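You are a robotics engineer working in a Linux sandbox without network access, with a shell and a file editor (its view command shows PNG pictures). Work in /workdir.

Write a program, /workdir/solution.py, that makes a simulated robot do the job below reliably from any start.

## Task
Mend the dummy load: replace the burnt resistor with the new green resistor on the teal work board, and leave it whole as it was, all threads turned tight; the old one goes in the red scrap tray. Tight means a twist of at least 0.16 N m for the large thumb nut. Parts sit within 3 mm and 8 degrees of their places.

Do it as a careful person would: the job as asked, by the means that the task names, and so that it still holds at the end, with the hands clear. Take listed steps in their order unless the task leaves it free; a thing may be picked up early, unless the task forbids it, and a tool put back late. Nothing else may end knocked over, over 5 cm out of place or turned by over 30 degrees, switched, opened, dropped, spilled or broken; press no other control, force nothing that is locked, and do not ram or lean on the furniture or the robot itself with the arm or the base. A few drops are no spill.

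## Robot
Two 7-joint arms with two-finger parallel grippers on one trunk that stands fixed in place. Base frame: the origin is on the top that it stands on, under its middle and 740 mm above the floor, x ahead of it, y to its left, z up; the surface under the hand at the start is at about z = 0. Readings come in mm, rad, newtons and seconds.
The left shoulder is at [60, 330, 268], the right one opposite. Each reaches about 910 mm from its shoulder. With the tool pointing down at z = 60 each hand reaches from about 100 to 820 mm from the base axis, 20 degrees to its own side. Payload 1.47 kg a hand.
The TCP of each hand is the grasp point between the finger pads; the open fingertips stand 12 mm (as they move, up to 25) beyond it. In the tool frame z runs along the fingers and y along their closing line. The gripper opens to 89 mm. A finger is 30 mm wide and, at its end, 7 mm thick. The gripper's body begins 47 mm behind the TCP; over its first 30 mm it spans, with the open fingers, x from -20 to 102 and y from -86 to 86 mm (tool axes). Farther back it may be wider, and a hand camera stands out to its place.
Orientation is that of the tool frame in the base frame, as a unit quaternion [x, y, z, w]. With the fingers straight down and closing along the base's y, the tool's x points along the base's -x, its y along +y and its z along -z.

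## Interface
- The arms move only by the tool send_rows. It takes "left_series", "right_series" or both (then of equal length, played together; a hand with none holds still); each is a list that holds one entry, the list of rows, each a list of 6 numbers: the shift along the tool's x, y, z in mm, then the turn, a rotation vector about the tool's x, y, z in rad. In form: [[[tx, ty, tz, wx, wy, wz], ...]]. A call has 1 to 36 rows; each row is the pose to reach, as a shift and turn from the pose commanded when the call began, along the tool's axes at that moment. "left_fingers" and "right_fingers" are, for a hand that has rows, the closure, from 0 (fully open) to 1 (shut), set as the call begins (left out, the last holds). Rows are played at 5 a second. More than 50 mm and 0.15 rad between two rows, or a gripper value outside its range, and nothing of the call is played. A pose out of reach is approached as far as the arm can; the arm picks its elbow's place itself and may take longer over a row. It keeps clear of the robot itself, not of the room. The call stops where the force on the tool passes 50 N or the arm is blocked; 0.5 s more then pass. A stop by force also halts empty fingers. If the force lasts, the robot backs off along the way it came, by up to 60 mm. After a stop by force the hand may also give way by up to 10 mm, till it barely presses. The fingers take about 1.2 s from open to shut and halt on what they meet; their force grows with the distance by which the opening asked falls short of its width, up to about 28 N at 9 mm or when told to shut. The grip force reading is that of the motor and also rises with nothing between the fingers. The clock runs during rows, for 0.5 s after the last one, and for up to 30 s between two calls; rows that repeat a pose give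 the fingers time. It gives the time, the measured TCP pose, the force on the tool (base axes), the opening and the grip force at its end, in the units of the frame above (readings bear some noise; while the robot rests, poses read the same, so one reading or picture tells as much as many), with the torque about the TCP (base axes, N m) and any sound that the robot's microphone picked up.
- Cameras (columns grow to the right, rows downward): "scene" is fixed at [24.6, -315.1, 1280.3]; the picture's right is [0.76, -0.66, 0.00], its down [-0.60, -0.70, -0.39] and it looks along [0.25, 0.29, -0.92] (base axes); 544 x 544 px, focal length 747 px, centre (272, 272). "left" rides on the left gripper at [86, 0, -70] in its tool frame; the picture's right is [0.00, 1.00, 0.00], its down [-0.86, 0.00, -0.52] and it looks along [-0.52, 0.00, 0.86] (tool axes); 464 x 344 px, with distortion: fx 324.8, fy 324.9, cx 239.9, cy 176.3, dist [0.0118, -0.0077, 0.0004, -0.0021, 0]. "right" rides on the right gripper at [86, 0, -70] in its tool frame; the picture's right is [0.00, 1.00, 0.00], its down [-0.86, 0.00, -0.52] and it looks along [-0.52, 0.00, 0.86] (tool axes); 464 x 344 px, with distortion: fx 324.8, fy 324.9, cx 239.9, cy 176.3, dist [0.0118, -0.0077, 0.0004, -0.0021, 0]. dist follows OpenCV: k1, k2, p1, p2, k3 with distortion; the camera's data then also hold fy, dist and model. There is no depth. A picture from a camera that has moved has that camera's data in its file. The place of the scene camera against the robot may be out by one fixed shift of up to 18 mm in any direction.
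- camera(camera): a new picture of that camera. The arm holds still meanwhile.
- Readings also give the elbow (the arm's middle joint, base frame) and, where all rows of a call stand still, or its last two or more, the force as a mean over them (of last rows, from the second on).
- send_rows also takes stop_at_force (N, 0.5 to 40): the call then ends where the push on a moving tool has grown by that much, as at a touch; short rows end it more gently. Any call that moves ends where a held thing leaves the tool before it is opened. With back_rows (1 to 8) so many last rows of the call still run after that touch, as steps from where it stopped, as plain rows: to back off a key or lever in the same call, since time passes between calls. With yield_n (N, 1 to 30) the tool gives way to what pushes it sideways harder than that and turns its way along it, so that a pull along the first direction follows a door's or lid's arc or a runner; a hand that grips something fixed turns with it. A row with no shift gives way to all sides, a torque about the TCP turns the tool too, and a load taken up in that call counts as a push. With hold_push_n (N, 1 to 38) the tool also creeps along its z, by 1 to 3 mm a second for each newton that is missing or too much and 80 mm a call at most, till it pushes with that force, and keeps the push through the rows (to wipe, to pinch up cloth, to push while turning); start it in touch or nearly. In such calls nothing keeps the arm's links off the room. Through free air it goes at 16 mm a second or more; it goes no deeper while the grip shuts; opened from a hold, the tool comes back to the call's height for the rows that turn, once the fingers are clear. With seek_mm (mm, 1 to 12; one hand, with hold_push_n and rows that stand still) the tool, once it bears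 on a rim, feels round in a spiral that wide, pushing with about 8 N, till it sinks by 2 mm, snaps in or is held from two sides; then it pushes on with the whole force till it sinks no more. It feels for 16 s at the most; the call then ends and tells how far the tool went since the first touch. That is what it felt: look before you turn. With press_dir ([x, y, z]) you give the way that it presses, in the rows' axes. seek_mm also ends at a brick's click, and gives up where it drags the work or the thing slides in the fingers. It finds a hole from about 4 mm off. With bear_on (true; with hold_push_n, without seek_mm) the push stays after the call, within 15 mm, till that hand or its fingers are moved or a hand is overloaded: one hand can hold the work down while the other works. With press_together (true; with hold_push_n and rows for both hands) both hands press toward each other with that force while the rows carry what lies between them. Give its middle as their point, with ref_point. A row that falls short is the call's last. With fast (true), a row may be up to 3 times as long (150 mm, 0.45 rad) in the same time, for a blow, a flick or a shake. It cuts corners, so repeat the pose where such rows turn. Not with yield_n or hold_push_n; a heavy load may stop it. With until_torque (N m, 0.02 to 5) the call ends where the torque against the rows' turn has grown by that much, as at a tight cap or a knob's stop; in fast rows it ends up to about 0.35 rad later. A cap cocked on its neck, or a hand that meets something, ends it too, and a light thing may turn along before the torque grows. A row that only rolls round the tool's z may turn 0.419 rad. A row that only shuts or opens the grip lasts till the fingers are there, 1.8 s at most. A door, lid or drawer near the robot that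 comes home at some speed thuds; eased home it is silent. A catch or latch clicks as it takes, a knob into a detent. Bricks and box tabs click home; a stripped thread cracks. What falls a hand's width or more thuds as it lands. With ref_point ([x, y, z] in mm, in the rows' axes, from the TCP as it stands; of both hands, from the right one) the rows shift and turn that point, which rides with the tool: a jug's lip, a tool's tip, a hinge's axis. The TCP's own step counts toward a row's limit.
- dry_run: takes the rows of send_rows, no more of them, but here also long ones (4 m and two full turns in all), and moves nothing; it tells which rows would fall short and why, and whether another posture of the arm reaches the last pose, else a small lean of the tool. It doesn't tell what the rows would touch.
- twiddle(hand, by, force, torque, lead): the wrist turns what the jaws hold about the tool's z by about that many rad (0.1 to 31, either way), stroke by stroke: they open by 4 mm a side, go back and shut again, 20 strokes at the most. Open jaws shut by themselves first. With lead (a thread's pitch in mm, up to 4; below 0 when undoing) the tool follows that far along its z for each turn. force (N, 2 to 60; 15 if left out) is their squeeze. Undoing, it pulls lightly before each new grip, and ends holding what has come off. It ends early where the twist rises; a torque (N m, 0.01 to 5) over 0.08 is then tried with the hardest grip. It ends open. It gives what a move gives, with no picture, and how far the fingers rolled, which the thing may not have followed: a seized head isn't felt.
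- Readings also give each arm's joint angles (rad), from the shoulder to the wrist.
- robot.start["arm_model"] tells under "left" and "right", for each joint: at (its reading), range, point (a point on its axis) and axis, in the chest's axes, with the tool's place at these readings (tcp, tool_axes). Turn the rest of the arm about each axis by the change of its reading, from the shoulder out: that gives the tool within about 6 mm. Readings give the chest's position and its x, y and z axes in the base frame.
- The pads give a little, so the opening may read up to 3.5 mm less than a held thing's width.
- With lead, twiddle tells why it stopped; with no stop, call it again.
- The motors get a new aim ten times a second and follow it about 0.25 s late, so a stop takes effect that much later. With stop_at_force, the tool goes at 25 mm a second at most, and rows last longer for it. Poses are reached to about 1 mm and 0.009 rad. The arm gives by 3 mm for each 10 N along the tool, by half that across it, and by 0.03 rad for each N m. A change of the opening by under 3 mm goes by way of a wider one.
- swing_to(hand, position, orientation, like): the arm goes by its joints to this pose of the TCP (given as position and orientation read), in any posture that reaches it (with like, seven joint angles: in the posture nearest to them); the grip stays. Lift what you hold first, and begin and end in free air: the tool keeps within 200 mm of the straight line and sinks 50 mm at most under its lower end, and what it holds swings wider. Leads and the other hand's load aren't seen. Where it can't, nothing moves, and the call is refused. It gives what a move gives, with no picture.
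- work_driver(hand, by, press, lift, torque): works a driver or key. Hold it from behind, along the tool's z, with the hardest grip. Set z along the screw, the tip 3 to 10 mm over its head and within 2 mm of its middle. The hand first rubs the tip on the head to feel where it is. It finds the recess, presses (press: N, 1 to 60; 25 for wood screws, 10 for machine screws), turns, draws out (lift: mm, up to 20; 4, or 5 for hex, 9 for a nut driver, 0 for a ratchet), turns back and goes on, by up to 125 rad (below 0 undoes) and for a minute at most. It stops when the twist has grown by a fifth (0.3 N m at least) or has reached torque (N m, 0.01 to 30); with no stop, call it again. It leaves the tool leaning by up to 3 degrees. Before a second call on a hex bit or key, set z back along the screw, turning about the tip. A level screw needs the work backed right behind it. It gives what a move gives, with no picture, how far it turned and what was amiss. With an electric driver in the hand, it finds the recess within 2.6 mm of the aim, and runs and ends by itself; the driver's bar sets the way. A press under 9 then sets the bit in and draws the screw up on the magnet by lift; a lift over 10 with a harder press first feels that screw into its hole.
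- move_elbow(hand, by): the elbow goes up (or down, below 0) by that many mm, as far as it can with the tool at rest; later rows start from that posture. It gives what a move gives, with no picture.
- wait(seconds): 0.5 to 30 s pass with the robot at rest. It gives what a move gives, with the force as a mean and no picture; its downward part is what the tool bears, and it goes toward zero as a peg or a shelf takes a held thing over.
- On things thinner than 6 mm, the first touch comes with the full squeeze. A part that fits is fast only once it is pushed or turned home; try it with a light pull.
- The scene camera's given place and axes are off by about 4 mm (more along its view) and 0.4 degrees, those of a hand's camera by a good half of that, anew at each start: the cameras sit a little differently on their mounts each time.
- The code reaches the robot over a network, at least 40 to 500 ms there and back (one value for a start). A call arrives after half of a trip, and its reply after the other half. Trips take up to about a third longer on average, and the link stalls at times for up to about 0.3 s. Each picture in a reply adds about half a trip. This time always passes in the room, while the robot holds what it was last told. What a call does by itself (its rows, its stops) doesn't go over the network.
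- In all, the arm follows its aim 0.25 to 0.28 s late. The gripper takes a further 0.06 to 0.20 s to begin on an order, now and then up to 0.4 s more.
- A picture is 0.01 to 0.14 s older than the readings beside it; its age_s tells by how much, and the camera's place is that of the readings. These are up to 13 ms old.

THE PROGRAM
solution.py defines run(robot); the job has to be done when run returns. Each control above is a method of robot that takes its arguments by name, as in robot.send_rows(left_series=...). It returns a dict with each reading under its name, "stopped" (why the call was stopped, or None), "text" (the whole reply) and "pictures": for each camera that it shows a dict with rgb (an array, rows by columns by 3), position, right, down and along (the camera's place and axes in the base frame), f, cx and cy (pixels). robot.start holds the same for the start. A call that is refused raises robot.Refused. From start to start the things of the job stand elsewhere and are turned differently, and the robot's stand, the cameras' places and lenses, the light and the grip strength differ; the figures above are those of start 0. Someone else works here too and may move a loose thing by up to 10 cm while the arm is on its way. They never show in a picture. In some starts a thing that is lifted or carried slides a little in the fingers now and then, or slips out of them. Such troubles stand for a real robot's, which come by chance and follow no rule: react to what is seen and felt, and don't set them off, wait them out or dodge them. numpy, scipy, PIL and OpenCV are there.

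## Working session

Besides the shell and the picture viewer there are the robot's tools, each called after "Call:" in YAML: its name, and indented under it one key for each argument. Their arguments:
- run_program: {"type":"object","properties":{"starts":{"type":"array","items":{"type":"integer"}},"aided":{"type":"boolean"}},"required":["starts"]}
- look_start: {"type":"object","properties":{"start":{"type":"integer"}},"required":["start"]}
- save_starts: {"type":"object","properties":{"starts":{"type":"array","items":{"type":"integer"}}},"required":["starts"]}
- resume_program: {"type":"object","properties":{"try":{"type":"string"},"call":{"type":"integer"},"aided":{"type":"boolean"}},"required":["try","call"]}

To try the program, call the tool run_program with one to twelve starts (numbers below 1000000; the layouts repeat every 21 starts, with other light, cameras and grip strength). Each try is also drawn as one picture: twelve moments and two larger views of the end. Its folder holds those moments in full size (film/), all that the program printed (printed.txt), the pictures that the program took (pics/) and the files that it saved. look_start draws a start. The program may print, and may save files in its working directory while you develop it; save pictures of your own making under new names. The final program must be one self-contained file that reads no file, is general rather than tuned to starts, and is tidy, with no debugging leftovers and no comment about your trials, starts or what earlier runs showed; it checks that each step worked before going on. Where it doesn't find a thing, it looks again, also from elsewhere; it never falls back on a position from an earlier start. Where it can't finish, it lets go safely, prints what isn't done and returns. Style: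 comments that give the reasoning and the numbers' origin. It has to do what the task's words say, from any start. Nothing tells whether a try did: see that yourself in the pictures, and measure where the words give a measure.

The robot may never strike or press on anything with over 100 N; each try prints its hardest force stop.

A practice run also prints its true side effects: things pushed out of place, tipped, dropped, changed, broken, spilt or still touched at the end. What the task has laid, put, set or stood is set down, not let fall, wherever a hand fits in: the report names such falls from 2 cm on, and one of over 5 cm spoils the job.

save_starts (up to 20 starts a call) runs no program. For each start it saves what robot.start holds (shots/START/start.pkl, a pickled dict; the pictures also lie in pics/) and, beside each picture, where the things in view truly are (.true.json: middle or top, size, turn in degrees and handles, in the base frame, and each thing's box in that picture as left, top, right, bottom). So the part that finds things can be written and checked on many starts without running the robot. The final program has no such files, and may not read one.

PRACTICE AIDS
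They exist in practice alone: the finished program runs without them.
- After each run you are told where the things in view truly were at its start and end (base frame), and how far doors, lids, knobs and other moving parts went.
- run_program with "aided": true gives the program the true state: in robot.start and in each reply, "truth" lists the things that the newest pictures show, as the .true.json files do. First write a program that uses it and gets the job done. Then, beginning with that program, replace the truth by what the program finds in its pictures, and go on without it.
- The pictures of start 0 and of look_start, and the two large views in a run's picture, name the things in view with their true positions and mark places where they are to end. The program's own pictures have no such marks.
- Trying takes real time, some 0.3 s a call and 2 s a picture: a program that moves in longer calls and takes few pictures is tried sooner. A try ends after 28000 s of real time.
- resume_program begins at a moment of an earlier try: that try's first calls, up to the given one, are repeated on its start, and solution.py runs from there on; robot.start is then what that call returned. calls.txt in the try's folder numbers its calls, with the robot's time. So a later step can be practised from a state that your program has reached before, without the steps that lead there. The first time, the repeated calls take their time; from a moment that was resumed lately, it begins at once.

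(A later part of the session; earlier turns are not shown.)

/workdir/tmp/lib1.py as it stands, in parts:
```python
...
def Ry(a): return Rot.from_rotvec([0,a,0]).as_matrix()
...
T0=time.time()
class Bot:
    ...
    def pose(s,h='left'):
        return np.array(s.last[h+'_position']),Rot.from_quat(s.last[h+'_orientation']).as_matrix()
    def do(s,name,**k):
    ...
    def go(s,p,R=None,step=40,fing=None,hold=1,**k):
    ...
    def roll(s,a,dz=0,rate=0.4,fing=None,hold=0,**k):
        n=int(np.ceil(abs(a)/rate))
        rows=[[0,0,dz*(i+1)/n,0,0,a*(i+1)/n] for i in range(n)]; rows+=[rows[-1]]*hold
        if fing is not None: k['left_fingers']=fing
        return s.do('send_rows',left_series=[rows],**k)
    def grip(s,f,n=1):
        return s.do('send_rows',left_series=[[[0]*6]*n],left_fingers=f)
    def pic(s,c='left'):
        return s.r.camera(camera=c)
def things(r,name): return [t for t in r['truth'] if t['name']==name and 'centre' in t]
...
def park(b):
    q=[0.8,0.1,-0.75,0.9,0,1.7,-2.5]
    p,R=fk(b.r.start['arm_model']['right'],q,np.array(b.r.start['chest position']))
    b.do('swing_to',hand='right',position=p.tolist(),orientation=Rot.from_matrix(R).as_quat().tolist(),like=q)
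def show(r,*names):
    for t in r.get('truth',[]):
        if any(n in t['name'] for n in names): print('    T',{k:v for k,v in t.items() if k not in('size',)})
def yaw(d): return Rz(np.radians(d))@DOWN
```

View /workdir/tmp/m.png

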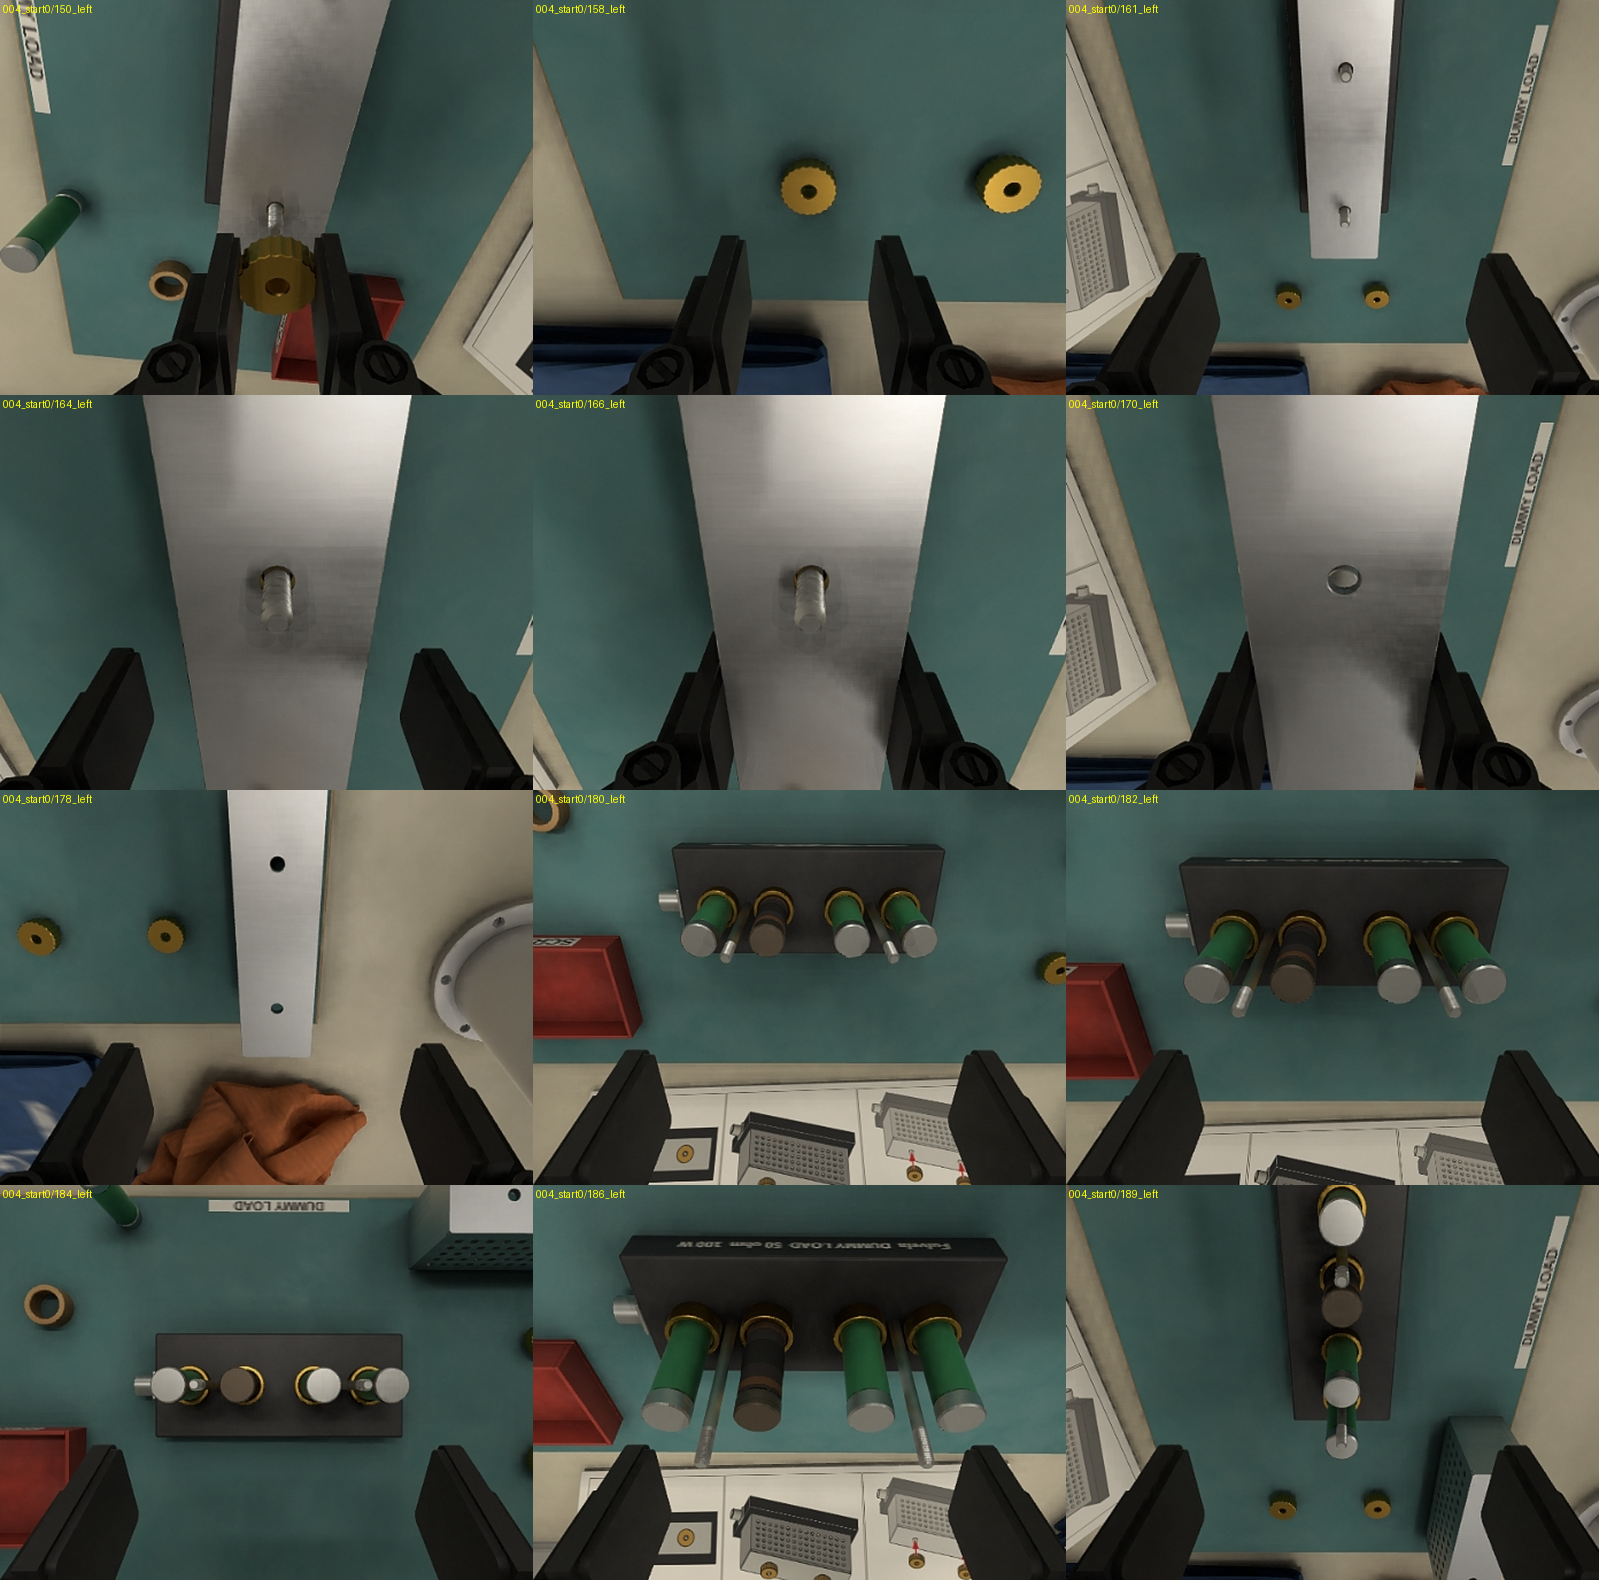

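```bash
cd /workdir; cat >> tmp/lib1.py <<'E'
def fine(b,p,n=4,tol=0.25):
    p=np.array(p,float)
    for i in range(n):
        e=p-b.pose()[0]
        if np.abs(e).max()<tol: break
        b.go(b.cp+e,hold=0)
E
cat tmp/lib1.py > solution.py; cat >> solution.py <<'E'
def run(robot):
    b=Bot(robot)
    b.go([364,62,160],yaw(90),fing=0.5); b.pic()
    fine(b,[364,62,160])
    b.go([364,62,100],stop_at_force=8); fine(b,[364,62,100])
    r=b.grip(1.0); b.pic()
    for z in (102,105,110,116):
        r=b.go([364,62,z],stop_at_force=15,hold=2); show(r,'burnt','base')
    b.go([364,62,190]); b.pic()
    b.go([439,-119,190]); b.go([439,-119,95]); r=b.go([439,-119,70],stop_at_force=3); show(r,'burnt','tray')
    b.grip(0.5); b.go([439,-119,190]); b.pic()
    b.go([364,62,180],yaw(0)); b.pic()
    b.go([364,62,140],yaw(0)); b.pic()
    b.go([400,62,180],Ry(0.54)@yaw(0)); b.pic()
    b.go([233,-31,160],yaw(90)); b.pic()
    b.go([233,-31,76],stop_at_force=8); fine(b,[233,-31,76]); r=b.grip(1.0); b.pic()
    r=b.go([233,-31,190]); b.pic(); show(r,'green')
    b.go([364,62,190]); b.pic()
    b.go([364,62,120]); b.pic()
    for dx in (3,2,1.5,1):
        fine(b,[364+dx,62,120])
        r=b.go(b.cp-[0,0,26],stop_at_force=4); show(r,'green','base')
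        if b.pose()[0][2]<104: break
        b.go([364,62,120])
    r=b.go(b.cp-[0,0,5],stop_at_force=15); show(r,'green','base')
    b.grip(0.5); r=b.go([364,62,200]); show(r,'green','base'); b.pic()
    b.go([250,270,200],fing=0.1); b.go([250,270,80],stop_at_force=8); fine(b,[250,270,80]); b.grip(1.0)
    b.go([250,270,220]); b.go([364,86,220]); b.pic(); fine(b,[364,86,200]); b.pic()
    r=b.go(b.cp-[0,0,70],stop_at_force=5); show(r,'cover','base')
    for dy in (3,2,1.5,1,0):
        fine(b,[364,86+dy,126]); 
        r=b.go(b.cp-[0,0,28],stop_at_force=4); show(r,'cover','base')
        if b.pose()[0][2]<108: break
        b.go([364,86,126])
    b.grip(0.1); r=b.go([364,86,200]); b.pic(); show(r,'cover','base')
    b.go([329,289,200],fing=0.5); b.go([329,289,60]); fine(b,[329,289,60]); b.go(b.cp-[0,0,24.5],stop_at_force=5); b.grip(1.0)
    b.go([329,289,170]); b.go([364,129,170]); b.pic()
    for dy in (3,2,1.5,1,0):
        b.go([364,129,152])
        fine(b,[364,129+dy,152]); 
        r=b.go(b.cp-[0,0,22],stop_at_force=4); show(r,'nut','base')
        if b.pose()[0][2]<140: break
    b.pic()
E
```

```text
(no output)
```

Call:
resume_program:
  try: "runs/004_start0"
  call: 157
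  aided: true

```text
start 0: the program ran to its end; ended at 395 s after 118 calls; force stops 0; side effects: load nut0 is still touched; picture: runs/005_start0/film.png
truly, at the start (base frame, mm): green resistor middle [233.0, -31.0, 41.0], turned -142.0 degrees; vented cover middle [364.0, 86.0, 68.0], turned -90.0 degrees; large thumb nut middle [364.0, 129.0, 110.0], turned -90.0 degrees; large thumb nut middle [364.0, 43.0, 110.0], turned -90.0 degrees; red scrap tray top [439.0, -119.0, 13.0], turned 90.0 degrees; red scrap tray middle [439.0, -119.0, 22.0], turned -90.0 degrees; dummy load base middle [364.0, 78.0, 64.0], turned -90.0 degrees; teal work board middle [374.0, 86.0, 12.0], turned -90.0 degrees; green t-shirt middle [328.0, -368.0, 42.0], its own corners (two of the hem, then the upper outer ends) [[292.0, -247.0, 2.0], [195.0, -401.0, 11.0], [265.0, -426.0, 11.0], [342.0, -315.0, 1.0]], the middle of its top edge [277.0, -473.0, 8.0], 12% lying open; dummy load leaflet middle [661.0, 74.0, 133.0], turned -87.0 degrees
truly, at the end (base frame, mm): vented cover middle [365.0, 87.0, 68.0], turned -90.0 degrees; large thumb nut middle [364.0, 130.0, 116.0], turned -86.0 degrees; burnt resistor middle [441.0, -120.0, 45.0], turned -90.0 degrees; red scrap tray top [439.0, -119.0, 13.0], turned 90.0 degrees; dummy load base middle [364.0, 79.0, 64.0], turned -90.0 degrees; teal work board middle [374.0, 86.0, 12.0], turned -90.0 degrees; red scrap tray middle [439.0, -119.0, 22.0], turned -90.0 degrees; dummy load leaflet middle [661.0, 74.0, 133.0], turned -87.0 degrees; orange t-shirt middle [278.0, 548.0, 51.0], its own corners (two of the hem, then the upper outer ends) [[279.0, 634.0, 1.0], [250.0, 596.0, 2.0], [187.0, 470.0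, 1.0], [208.0, 614.0, 1.0]], the middle of its top edge [241.0, 494.0, 77.0], 11% lying open
t': 1, 'foot_top_z': [119.0, 133.0]}
    T {'name': 'large thumb nut', 'centre': [421.0, 291.0, 16.0], 'yaw': -67.0, 'tilt': 0, 'foot_top_z': [9.0, 23.0]}
    T {'name': 'dummy load base', 'centre': [364.0, 78.0, 64.0], 'yaw': -90.0, 'tilt': 0, 'foot_top_z': [9.0, 119.0]}
>> 562 send_rows {} err [-0.4  0.1  0.4] [0. 0. 0.] yaw 90.2 time_s: 390.2 | position: [363.6, 129.1, 152.4] | wrist_force: [0.0, 0.4, -0.7] | wrist_torque: [0.02, -0.01, 0.0] | width: 26.0 | gripper_force: 28.3 | joint angles: [0.447, -0.244, 0.133, 2.525, 0.047, 0.869, -1.023]
>> 563 send_rows {} err [-0.4  0.6  0.3] [0. 0. 0.] yaw 90.2 time_s: 390.9 | position: [364.0, 131.5, 151.9] | wrist_force: [0.8, -0.4, -0.5] | wrist_torque: [-0.02, 0.03, -0.03] | width: 26.0 | gripper_force: 28.3 | joint angles: [0.445, -0.246, 0.129, 2.529, 0.047, 0.867, -1.028]
>> 564 send_rows {} err [-0.1 -0.6  0.1] [0. 0. 0.] yaw 90.2 time_s: 391.7 | position: [364.3, 129.8, 151.8] | wrist_force: [0.2, 0.3, -1.0] | wrist_torque: [-0.02, 0.0, 0.03] | width: 26.0 | gripper_force: 28.2 | joint angles: [0.447, -0.244, 0.133, 2.525, 0.047, 0.867, -1.025]
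>> 565 send_rows {} err [ 0.  -0.2  0.9] [0. 0. 0.] yaw 90.2 time_s: 392.4 | position: [364.1, 131.4, 152.8] | wrist_force: [0.0, 0.1, -0.9] | wrist_torque: [-0.03, 0.0, -0.01] | width: 26.0 | gripper_force: 28.4 | joint angles: [0.445, -0.248, 0.129, 2.527, 0.047, 0.871, -1.028]
>> 566 send_rows {} err [-0.1  0.3  0. ] [-0.01 -0.01 -1.42] yaw 90.1 time_s: 393.2 | position: [363.9, 131.5, 151.1] | wrist_force: [0.3, 0.1, -0.8] | wrist_torque: [-0.01, 0.01, 0.03] | width: 26.0 | gripper_force: 27.9 | joint angles: [0.445, -0.246, 0.129, 2.529, 0.045, 0.866, -1.028]
>> 568 send_rows {'stop_at_force': 4} err [0. 0. 0.] [0. 0. 0.] yaw 90.1 time_s: 394.8 | position: [364.4, 129.7, 135.1] | wrist_force: [-0.7, -0.5, 0.7] | wrist_torque: [0.0, -0.01, -0.01] | width: 25.6 | gripper_force: 28.0 | joint angles: [0.445, -0.209, 0.134, 2.55, 0.044, 0.81, -1.021] | stopped in row 2 (left hand): the force on the tool changed by as much as was asked; the commanded pose now lies on the row's line, as far along as the tool got
    T {'name': 'large thumb nut', 'centre': [364.0, 130.0, 116.0], 'yaw': -86.0, 'tilt': 0, 'foot_top_z': [109.0, 123.0]}
    T {'name': 'large thumb nut', 'centre': [421.0, 291.0, 16.0], 'yaw': -67.0, 'tilt': 0, 'foot_top_z': [9.0, 23.0]}
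    T {'name': 'dummy load base', 'centre': [364.0, 79.0, 64.0], 'yaw': -90.0, 'tilt': 0, 'foot_top_z': [9.0, 119.0]}
```

```bash
cd /workdir; D=$(ls -d runs/* | tail -1); echo $D; cat > tmp/pl.sh <<'E'
sed "s/'name': //; s/large thumb //; s/| joint angles.*\]//; s/'foot_top_z.*//; s/wrist_//g; s/gripper_/g/; s/send_rows //; s/left_//g; s/position/p/; s/time_s: /t/; s/'centre': //; s/\.0,/,/g; s/\.0]/]/g; s/err \[[^]]*\] \[[^]]*\] //; s/| gforce: [0-9.]*//; s/; the commanded pose is now the measured one//; s/stop_at_force/saf/; s/ | / /g; s/>> [0-9]* //; s/| stops so far: [0-9]*//; s/dummy load //"
E
cat $D/printed.txt | bash tmp/pl.sh | cut -c1-260 | grep -v "364, 148, 65\|364, 110, 65\|364, 24, 65"
```

```text
runs/005_start0
{'fingers': 0.5} yaw 90.0 t270.8 p: [363.5, 62, 159.8] force: [0.4, 0.1, 0.8] torque: [-0.01, -0.01, -0.02] width: 44.1  
{} yaw 90.0 t271.6 p: [364.2, 61.5, 159.8] force: [-0.7, -1.2, -0.2] torque: [-0.03, -0.01, 0.03] width: 44.1  
{} yaw 90.0 t272.3 p: [364.1, 62.9, 159.8] force: [0.5, 0.9, -0.2] torque: [-0.01, 0.01, 0.02] width: 44.1  
{} yaw 90.0 t273.1 p: [364.8, 62.3, 160.9] force: [-1.3, -0.8, 0.5] torque: [0.01, -0.01, -0.01] width: 44.1  
{} yaw 89.9 t273.9 p: [364, 61.3, 159.5] force: [0.1, 1.2, -0.2] torque: [0.03, -0.03, 0.02] width: 44.1  
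{'saf': 8} yaw 90.0 t277.0 p: [364.3, 62.2, 99.3] force: [0.2, -0.4, -0.5] torque: [0.02, -0.01, -0.01] width: 44.1  
{} yaw 89.9 t277.8 p: [363.6, 61.3, 100.6] force: [0.6, 0.7, -1] torque: [0.01, 0.01, -0.02] width: 44.1  
{} yaw 90.0 t278.5 p: [364.5, 62.1, 99.3] force: [0.6, 0.6, 0.8] torque: [-0.03, 0.02, 0.04] width: 44.1  
{} yaw 90.0 t279.3 p: [364.5, 62, 99.4] force: [0.6, -0.8, -0.5] torque: [0.02, 0, -0.01] width: 44.1  
{} yaw 90.0 t280.1 p: [363.7, 62.9, 100.6] force: [0.7, 0.4, 0.1] torque: [0.01, 0.04, 0.01] width: 44.1  
{'fingers': 1.0} yaw 90.0 t281.4 p: [363.3, 62.2, 100.4] force: [-0.7, 0.1, -0.1] mean force: [0.18, 0.23, -0.11] torque: [-0.01, -0.02, 0.01] width: 19.2  
{'saf': 15} yaw 90.0 t282.6 p: [363.9, 61.5, 100.9] force: [-0.2, 0.6, -0.8] mean force: [-0.34, 0.28, -0.24] torque: [0.04, 0.03, 0.02] width: 19.2  
    T {'burnt resistor', [364, 62, 66], 'yaw': -90, 'tilt': 1, 
    T {'base', [364, 78, 64], 'yaw': -90, 'tilt': 0, 
{'saf': 15} yaw 90.0 t283.8 p: [364.3, 62.3, 103.9] force: [-1.4, -0.5, 0.2] mean force: [-0.96, -0.26, 0.03] torque: [-0.03, 0.06, 0.03] width: 19.2  
    T {'burnt resistor', [364, 63, 69], 'yaw': -90, 'tilt': 1, 
    T {'base', [364, 78, 64], 'yaw': -90, 'tilt': 0, 
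{'saf': 15} yaw 90.0 t285.0 p: [364.1, 62.3, 109.1] force: [-0.5, 0.4, -0.5] mean force: [-0.24, -0.04, -0.46] torque: [-0.02, -0.01, -0.02] width: 19.2  
    T {'burnt resistor', [364, 63, 74], 'yaw': -90, 'tilt': 1, 
    T {'base', [364, 78, 64], 'yaw': -90, 'tilt': 0, 
{'saf': 15} yaw 90.0 t286.2 p: [363.5, 61.6, 115.7] force: [-0.4, -0.2, -0.1] mean force: [-0.13, -0.14, -0.13] torque: [0.01, -0.01, -0.06] width: 19.2  
    T {'burnt resistor', [364, 62, 81], 'yaw': -90, 'tilt': 1, 
    T {'base', [364, 78, 64], 'yaw': -90, 'tilt': 0, 
{} yaw 90.0 t287.3 p: [364.8, 61.7, 190.4] force: [-0.6, -0.3, -0.8] torque: [-0.01, 0, 0] width: 19.2  
{} yaw 89.8 t289.2 p: [439.4, -119.6, 190] force: [0.5, -0.3, -0.4] torque: [0.03, -0.01, 0.01] width: 19.2  
{} yaw 90.0 t290.5 p: [440.8, -119, 94.5] force: [-0.8, -1.2, -1.5] torque: [-0.02, 0.02, -0.02] width: 19.2  
{'saf': 3} yaw 90.0 t292.0 p: [440.5, -120.3, 80.3] force: [0.3, 0.2, 0.1] torque: [0.02, -0.01, -0.01] width: 19.2   stopped in row 1 (left hand): the force on the tool changed by as much as was asked; the commanded pose now lies on the row's line, as far alo
    T {'burnt resistor', [440, -120, 45], 'yaw': -90, 'tilt': 0, 
    T {'red scrap tray', 'top': [439, -119, 13], 'yaw': 90.0}
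    T {'red scrap tray', [439, -119, 22], 'yaw': -90, 'tilt': 0, 
{'fingers': 0.5} yaw 90.0 t293.4 p: [440.5, -120.3, 79.1] force: [-0.3, 0.9, -0.4] mean force: [0.46, -0.11, 0.22] torque: [-0.01, 0.02, 0] width: 44.2  
{} yaw 90.0 t294.8 p: [439.2, -116.3, 189.1] force: [0.1, 0.7, -0.4] torque: [0, -0.01, -0.01] width: 44.2  
{} yaw -0.1 t298.2 p: [363.1, 63.8, 178.6] force: [-1.1, 0.5, -0.1] torque: [0.02, -0.02, -0.01] width: 44.2  
{} yaw -0.1 t299.4 p: [363.3, 63, 141.5] force: [-1.1, -0.1, 3.7] torque: [-0.1, 0.02, 0] width: 44.7  
{} yaw -0.0 t301.2 p: [399, 63.6, 179.5] force: [0.3, 0.3, -0.5] torque: [0.01, -0.01, 0] width: 44.1  
{} yaw 90.3 t304.7 p: [231.2, -29.6, 159.1] force: [0.2, 0.4, 0.7] torque: [0.02, 0, 0] width: 44.1  
{'saf': 8} yaw 90.2 t308.9 p: [231.5, -31, 75.7] force: [0.4, -0.1, 0.5] torque: [-0.01, -0.01, 0] width: 44.1  
{} yaw 90.2 t309.6 p: [233.3, -30.8, 75.8] force: [-0.8, 0.5, -0.2] torque: [-0.01, -0.01, 0.01] width: 44.1  
{} yaw 90.2 t310.4 p: [233.2, -30.9, 75.7] force: [0.1, -0.2, 0.8] torque: [0.02, -0.01, -0.03] width: 44.1  
{} yaw 90.2 t311.1 p: [233.2, -30.9, 76.7] force: [0.7, -0.9, 0.5] torque: [0.01, 0, 0.01] width: 44.1  
{} yaw 90.2 t311.9 p: [232.3, -30.2, 75.4] force: [-0.6, 0.6, -0.7] torque: [-0.01, -0.03, 0.03] width: 44.1  
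{'fingers': 1.0} yaw 90.2 t313.5 p: [232.2, -30.2, 75.2] force: [1.6, 0.3, 0] mean force: [0.08, 0.09, 0.27] torque: [-0.01, -0.01, 0] width: 19.5  
{} yaw 90.2 t314.9 p: [234.4, -30.2, 189.6] force: [0.2, 0.1, -0.6] torque: [0.02, 0, 0.01] width: 19.5  
    T {'green resistor', [234, -30, 155], 'yaw': -142, 'tilt': 0, 
    T {'green t-shirt', [328, -368, 42], 'corners': [[180, -382, 7], [356, -490, 21], [430, -356, 40], [281, -249, 5]], 'top_z': 152, 'own_corners': [[292, -247, 2], [195, -401, 11], [265, -426, 11], [342, -315, 1]], 'lies_open': 0.12, 'neck': [277, -473, 8]}
{} yaw 90.2 t316.7 p: [363.5, 62.7, 187.3] force: [0.2, 0.1, -0.4] torque: [0.02, 0, -0.01] width: 19.5  
{} yaw 90.2 t317.9 p: [362.4, 63.2, 117.3] force: [-0.5, -0.3, -0.9] torque: [0, 0, -0.02] width: 19.5  
{} yaw 90.2 t318.8 p: [367.2, 62.1, 120.9] force: [0.2, 0.7, -0.2] torque: [-0.01, 0.03, 0] width: 19.5  
{} yaw 90.2 t319.5 p: [367.3, 62.4, 119.8] force: [-0.7, -0.4, -0.7] torque: [-0.04, 0.02, 0.02] width: 19.5  
{} yaw 90.2 t320.3 p: [367.2, 62.5, 119.9] force: [-0.2, -0.4, -0.7] torque: [0.01, -0.02, -0.03] width: 19.5  
{} yaw 90.2 t321.0 p: [367.3, 60.8, 120.4] force: [0.7, 0.4, -0.6] torque: [-0.01, -0.02, 0] width: 19.5  
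{'saf': 4} yaw 90.2 t322.4 p: [367.2, 61, 111.4] force: [-1.7, 0.2, 0.6] torque: [0.02, 0, 0.01] width: 19.5   stopped in row 1 (left hand): the force on the tool changed by as much as was asked; the commanded pose now lies on the row's line, as far along as t
    T {'green resistor', [367, 61, 77], 'yaw': -142, 'tilt': 0, 
    T {'base', [364, 78, 64], 'yaw': -90, 'tilt': 0, 
    T {'green t-shirt', [328, -368, 42], 'corners': [[180, -382, 7], [356, -490, 21], [430, -356, 40], [281, -249, 5]], 'top_z': 152, 'own_corners': [[292, -247, 2], [195, -401, 11], [265, -426, 11], [342, -315, 1]], 'lies_open': 0.12, 'neck': [277, -473, 8]}
{} yaw 90.2 t323.3 p: [363.1, 62.2, 119.9] force: [0.5, 0.7, 0] torque: [0.01, 0, 0] width: 19.5  
{} yaw 90.2 t324.1 p: [366.8, 62, 120.9] force: [0.2, 0.2, -0.8] torque: [-0.02, 0.02, 0.01] width: 19.5  
{} yaw 90.2 t324.9 p: [366.1, 60.9, 119.4] force: [0.4, -0.7, -0.5] torque: [0.02, 0.04, 0.03] width: 19.5  
{} yaw 90.2 t325.6 p: [366.1, 62.7, 120.6] force: [-0.1, 0.7, -0.2] torque: [-0.01, 0.03, 0.01] width: 19.5  
{} yaw 90.2 t326.4 p: [365.3, 61.9, 119] force: [0.1, -0.5, -0.7] torque: [-0.03, 0.02, 0.03] width: 19.5  
{'saf': 4} yaw 90.2 t328.1 p: [365.5, 61.9, 99.5] force: [-1.5, -0.4, 0.2] torque: [0.01, 0.02, -0.02] width: 19.5   stopped in row 2 (left hand): the force on the tool changed by as much as was asked; the commanded pose now lies on the row's line, as far alon
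    T {'green resistor', [365, 62, 65], 'yaw': -142, 'tilt': 1, 
    T {'base', [364, 78, 64], 'yaw': -90, 'tilt': 0, 
    T {'green t-shirt', [328, -368, 42], 'corners': [[180, -382, 7], [356, -490, 21], [430, -356, 40], [281, -249, 5]], 'top_z': 152, 'own_corners': [[292, -247, 2], [195, -401, 11], [265, -426, 11], [342, -315, 1]], 'lies_open': 0.12, 'neck': [277, -473, 8]}
{'saf': 15} yaw 90.2 t329.1 p: [365.8, 61.9, 99.4] force: [-5.1, 1.7, 12] torque: [0.08, 0.24, 0] width: 19.5  
    T {'green resistor', [365, 62, 65], 'yaw': -142, 'tilt': 1, 
    T {'base', [364, 78, 64], 'yaw': -90, 'tilt': 0, 
    T {'green t-shirt', [328, -368, 42], 'corners': [[180, -382, 7], [356, -490, 21], [430, -356, 40], [281, -249, 5]], 'top_z': 152, 'own_corners': [[292, -247, 2], [195, -401, 11], [265, -426, 11], [342, -315, 1]], 'lies_open': 0.12, 'neck': [277, -473, 8]}
{'fingers': 0.5} yaw 90.2 t330.9 p: [365.5, 62.1, 99.4] force: [-0.4, 0.6, 0.8] mean force: [-0.24, -0.07, 0.23] torque: [0.03, 0, 0.01] width: 44.5  
{} yaw 90.2 t332.2 p: [363.6, 63, 200.3] force: [0.4, -0.6, 0.2] torque: [0, 0, 0.02] width: 44.5  
    T {'green resistor', [365, 62, 65], 'yaw': -142, 'tilt': 0, 
    T {'base', [364, 78, 64], 'yaw': -90, 'tilt': 0, 
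{'fingers': 0.1} yaw 90.2 t334.3 p: [251.7, 271.1, 200.5] force: [-0.2, -0.4, 0.8] torque: [-0.03, 0.01, -0.03] width: 80.9  
{'saf': 8} yaw 90.2 t339.8 p: [252, 270.6, 80.1] force: [-0.4, -0.5, 0.6] torque: [-0.01, -0.01, 0] width: 80.9  
{} yaw 90.2 t340.6 p: [249.8, 269.6, 79.8] force: [0, 0, 0.1] torque: [0.01, -0.01, 0] width: 80.9  
{} yaw 90.2 t341.3 p: [249.8, 269.6, 79.8] force: [0.1, -0.4, -0.1] torque: [0.02, 0.02, 0] width: 80.9  
{} yaw 90.2 t342.1 p: [249.1, 270.4, 80] force: [0.8, -1.5, -0.1] torque: [0.03, -0.02, -0.03] width: 80.9  
{} yaw 90.2 t342.9 p: [249.9, 269.5, 80] force: [0.1, -0.5, 0] torque: [0.01, 0.04, -0.03] width: 80.9  
{'fingers': 1.0} yaw 90.1 t344.9 p: [250.1, 269.5, 80.1] force: [-0.8, -0.2, -0.1] mean force: [0.08, -0.04, 0.55] torque: [-0.12, -0.02, -0.09] width: 45.9  
{} yaw 90.1 t346.5 p: [249.5, 270.3, 220.4] force: [1.2, 0.1, -2.1] torque: [-0.02, -0.03, 0] width: 45.9  
{} yaw 90.1 t348.5 p: [363.7, 86.7, 220.5] force: [0.6, 0.3, -2] torque: [0, 0, -0.01] width: 45.9  
{} yaw 90.1 t349.3 p: [364.6, 85.9, 199.5] force: [0.7, -0.6, -2.2] torque: [-0.02, 0.02, 0.01] width: 45.9  
{} yaw 90.1 t350.1 p: [362.9, 85.9, 199.9] force: [-0.6, -0.1, -3.1] torque: [-0.01, -0.01, 0.01] width: 45.9  
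{} yaw 90.1 t350.8 p: [365.2, 86, 200] force: [-0.1, -0.4, -1.8] torque: [-0.01, 0.01, 0.02] width: 45.9  
{} yaw 90.1 t351.6 p: [363.8, 87, 200.1] force: [-0.2, -0.2, -2.3] torque: [0.01, 0.01, 0.03] width: 45.9  
{'saf': 5} yaw 90.1 t355.2 p: [362.6, 87.4, 129] force: [-0.1, 1, -2.1] torque: [-0.01, 0.01, 0.03] width: 45.9  
    T {'vented cover', [362, 88, 93], 'yaw': -90, 'tilt': 0, 
    T {'base', [364, 78, 64], 'yaw': -90, 'tilt': 0, 
{} yaw 90.2 t356.0 p: [364.7, 88.4, 126.5] force: [0, 0, -1.8] torque: [0, 0.02, 0.02] width: 45.9  
{} yaw 90.1 t356.7 p: [363.7, 89, 125.8] force: [1.3, 0.6, -2.6] torque: [0, -0.01, 0.02] width: 45.9  
{} yaw 90.1 t357.5 p: [364.4, 88.3, 126.2] force: [0.3, -0.6, -2.5] torque: [0.02, 0.03, 0.01] width: 45.9  
{} yaw 90.1 t358.3 p: [364.6, 88.6, 125.6] force: [0.2, -0.2, -2.4] torque: [-0.01, 0.04, -0.04] width: 45.9  
{'saf': 4} yaw 90.2 t359.3 p: [364.5, 89.4, 124.1] force: [0.6, -0.3, -2.5] torque: [-0.02, -0.01, 0.01] width: 45.9   stopped in row 1 (left hand): the force on the tool changed by as much as was asked; the commanded pose now lies on the row's line, as far al
    T {'vented cover', [364, 90, 88], 'yaw': -90, 'tilt': 0, 
    T {'base', [364, 78, 64], 'yaw': -90, 'tilt': 0, 
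{} yaw 90.2 t360.3 p: [364.5, 85.4, 126] force: [-0.3, -0.1, -2.8] torque: [0, 0, 0] width: 45.9  
{} yaw 90.2 t361.0 p: [363.3, 87.8, 125.8] force: [0.1, 0.6, -1.9] torque: [0, -0.03, 0.01] width: 45.9  
{} yaw 90.1 t361.8 p: [363.3, 87.7, 125.8] force: [0.2, 1.1, -0.8] torque: [0.02, 0.01, 0] width: 45.9  
{} yaw 90.2 t362.6 p: [364, 88.6, 126.2] force: [-0.5, 0.4, -2] torque: [-0.03, -0.04, -0.03] width: 45.9  
{} yaw 90.2 t363.3 p: [364, 88.6, 126.7] force: [0.5, 0.3, -1.9] torque: [0, 0.01, -0.02] width: 45.9  
{'saf': 4} yaw 90.2 t364.4 p: [364.7, 88.4, 124.1] force: [0.3, -0.6, -1.8] torque: [-0.02, 0.01, 0] width: 45.9   stopped in row 1 (left hand): the force on the tool changed by as much as was asked; the commanded pose now lies on the row's line, as far along 
    T {'vented cover', [365, 89, 88], 'yaw': -90, 'tilt': 0, 
    T {'base', [364, 78, 64], 'yaw': -90, 'tilt': 0, 
{} yaw 90.2 t365.3 p: [364, 86, 126.2] force: [-0.2, 0.3, -1.5] torque: [-0.01, -0.04, -0.03] width: 45.9  
{} yaw 90.2 t366.1 p: [363.6, 87.6, 125.3] force: [0.1, 0.9, -2.3] torque: [-0.06, -0.02, 0] width: 45.9  
{} yaw 90.2 t366.9 p: [363.6, 87.6, 126.8] force: [0.6, 1.2, -2.1] torque: [0, 0.02, 0.01] width: 45.9  
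{} yaw 90.2 t367.6 p: [364.8, 86.8, 126.2] force: [-0.8, 0.1, -2] torque: [0, -0.03, -0.04] width: 45.9  
{} yaw 90.2 t368.4 p: [363.8, 87.4, 125.5] force: [0.2, 0.6, -2.2] torque: [0.01, -0.01, 0.04] width: 45.9  
{'saf': 4} yaw 90.2 t370.2 p: [364.5, 87, 103.9] force: [1.2, 0.3, -1] torque: [-0.03, -0.01, 0.02] width: 45.9   stopped in row 2 (left hand): the force on the tool changed by as much as was asked; the commanded pose now lies on the row's line, as far along a
    T {'vented cover', [364, 87, 68], 'yaw': -90, 'tilt': 0, 
    T {'base', [364, 78, 64], 'yaw': -90, 'tilt': 0, 
{'fingers': 0.1} yaw 90.2 t371.6 p: [364.6, 87, 103.9] force: [0.3, 0.3, -0.6] mean force: [0.11, -0.2, -0.42] torque: [0.03, 0.01, -0.01] width: 80.3  
{} yaw 90.2 t372.9 p: [362.8, 86.9, 200.6] force: [0.1, -0.6, 0.5] torque: [0, 0, -0.03] width: 80.3  
    T {'vented cover', [365, 87, 68], 'yaw': -90, 'tilt': 0, 
    T {'base', [364, 78, 64], 'yaw': -90, 'tilt': 0, 
{'fingers': 0.5} yaw 90.2 t375.0 p: [327.9, 288.3, 199.5] force: [-0.1, 0.8, 0.8] torque: [0.01, -0.02, -0.02] width: 44.5  
{} yaw 90.2 t376.5 p: [329.5, 291, 62.7] force: [-0.3, 0, 0.4] torque: [0.02, -0.01, 0.02] width: 44.5  
{} yaw 90.2 t377.3 p: [328.6, 289, 59.6] force: [0.2, 0.5, -0.2] torque: [0.02, 0.02, 0.01] width: 44.5  
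{} yaw 90.2 t378.1 p: [329.2, 288, 59.2] force: [0.3, -0.2, 0.1] torque: [0, 0.02, -0.02] width: 44.5  
{} yaw 90.2 t378.8 p: [329.3, 288.1, 59.3] force: [-0.9, -0.1, 0] torque: [-0.01, 0.01, 0.02] width: 44.5  
{} yaw 90.2 t379.6 p: [329.1, 289.9, 59.4] force: [0.4, -0.2, 0.5] torque: [0, 0.01, 0.01] width: 44.5  
{'saf': 5} yaw 90.2 t381.3 p: [327.9, 288.9, 35.2] force: [-1.3, -0.4, -0.6] torque: [0.03, 0.04, -0.02] width: 44.5  
{'fingers': 1.0} yaw 90.2 t382.7 p: [327.9, 289, 35.3] force: [0.5, -0.1, -0.2] mean force: [0.13, -0.01, 0.13] torque: [-0.01, -0.01, 0.02] width: 26.0  
{} yaw 90.2 t384.2 p: [328.5, 286.9, 169.2] force: [-0.6, 0.3, 0] torque: [0.01, 0.01, 0.02] width: 26.0  
{} yaw 90.2 t386.2 p: [363.3, 129.6, 168.2] force: [0.1, -0.3, -0.2] torque: [0.01, -0.03, 0.03] width: 26.0  
{} yaw 90.2 t387.2 p: [364.3, 129, 151] force: [-0.8, -0.3, -0.3] torque: [-0.02, 0.02, 0.01] width: 26.0  
{} yaw 90.2 t388.0 p: [363.8, 132.2, 152] force: [0, 0.7, -0.7] torque: [0, 0.01, -0.02] width: 26.0  
{'saf': 4} yaw 90.2 t389.2 p: [364, 132.3, 145] force: [-0.9, 0.4, -0.2] torque: [0.01, 0.01, 0.02] width: 26.0   stopped in row 1 (left hand): the force on the tool changed by as much as was asked; the commanded pose now lies on the row's line, as far along a
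    T {'nut', [364, 132, 126], 'yaw': -86, 'tilt': 1, 
    T {'nut', [421, 291, 16], 'yaw': -67, 'tilt': 0, 
    T {'base', [364, 78, 64], 'yaw': -90, 'tilt': 0, 
{} yaw 90.2 t390.2 p: [363.6, 129.1, 152.4] force: [0, 0.4, -0.7] torque: [0.02, -0.01, 0] width: 26.0  
{} yaw 90.2 t390.9 p: [364, 131.5, 151.9] force: [0.8, -0.4, -0.5] torque: [-0.02, 0.03, -0.03] width: 26.0  
{} yaw 90.2 t391.7 p: [364.3, 129.8, 151.8] force: [0.2, 0.3, -1] torque: [-0.02, 0, 0.03] width: 26.0  
{} yaw 90.2 t392.4 p: [364.1, 131.4, 152.8] force: [0, 0.1, -0.9] torque: [-0.03, 0, -0.01] width: 26.0  
{} yaw 90.1 t393.2 p: [363.9, 131.5, 151.1] force: [0.3, 0.1, -0.8] torque: [-0.01, 0.01, 0.03] width: 26.0  
{'saf': 4} yaw 90.1 t394.8 p: [364.4, 129.7, 135.1] force: [-0.7, -0.5, 0.7] torque: [0, -0.01, -0.01] width: 25.6   stopped in row 2 (left hand): the force on the tool changed by as much as was asked; the commanded pose now lies on the row's line, as far alon
    T {'nut', [364, 130, 116], 'yaw': -86, 'tilt': 0, 
    T {'nut', [421, 291, 16], 'yaw': -67, 'tilt': 0, 
    T {'base', [364, 79, 64], 'yaw': -90, 'tilt': 0, 
```

```bash
cd /workdir; cat tmp/lib1.py > solution.py; cat >> solution.py <<'E'
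def tq(b,n=3):
    return np.mean([b.r.wait(seconds=0.5)['left_wrist_torque'][2] for i in range(n)])
def run(robot):
    import builtins
    b=Bot(robot)
    out=[]
    park(b)
    n=sorted([t['centre'] for t in things(robot.start,'large thumb nut')],key=lambda c:-c[1])
    def st(r,tag):
        nut=[t for t in things(r,'large thumb nut') if abs(t['centre'][1]-c[1])<30][0]; base=things(r,'dummy load base')[0]
        R=b.pose()[1]
        print('@@',tag,'yaw %.1f'%np.degrees(np.arctan2(-R[1,0],-R[0,0])),'tq',r['left_wrist_torque'],'F',r['left_wrist_force'],'w',r['left_width'],r['left_gripper_force'],'nut',nut['yaw'],nut['centre'],'base',base['yaw'],base['centre'],r['stopped'],r['text'][r['text'].find('fingers rolled'):].replace('\n','|') if 'fingers rolled' in r['text'] else '')
    c=n[0]
    b.go([c[0],c[1],230],yaw(90)); b.pic()
    b.go([c[0],c[1],160],fing=0.55)
    b.go([c[0],c[1],129.5],stop_at_force=8,hold=2)
    st(b.grip(1.0),'grip')
    for i in range(6): st(b.roll(-0.01,hold=1),'undo')
    st(b.roll(-0.2,hold=1),'undo')
    st(b.roll(0.18,hold=1),'back')
    for i in range(16): st(b.roll(0.015,hold=1),'tighten')
    for i in range(4): st(b.roll(0.05,hold=1),'more')
    b.grip(0.55)
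    b.go([c[0],c[1],170])
    c=n[1]
    b.go([c[0],c[1],170]);b.go([c[0],c[1],129.5],stop_at_force=8,hold=2)
    st(b.grip(1.0),'grip')
    st(b.roll(-1.5,dz=-0.2),'undo')
    st(b.do('twiddle',hand='left',by=6,torque=0.25,lead=1),'twiddle')
    st(b.grip(1.0),'grip')
    st(b.roll(0.3,rate=0.02,until_torque=0.2),'until')
    st(b.do('wait',seconds=1),'wait')
    print(b.last['text'])
    print('@@ wall',time.time()-T0, time.time())
E
```

```text
(no output)
```

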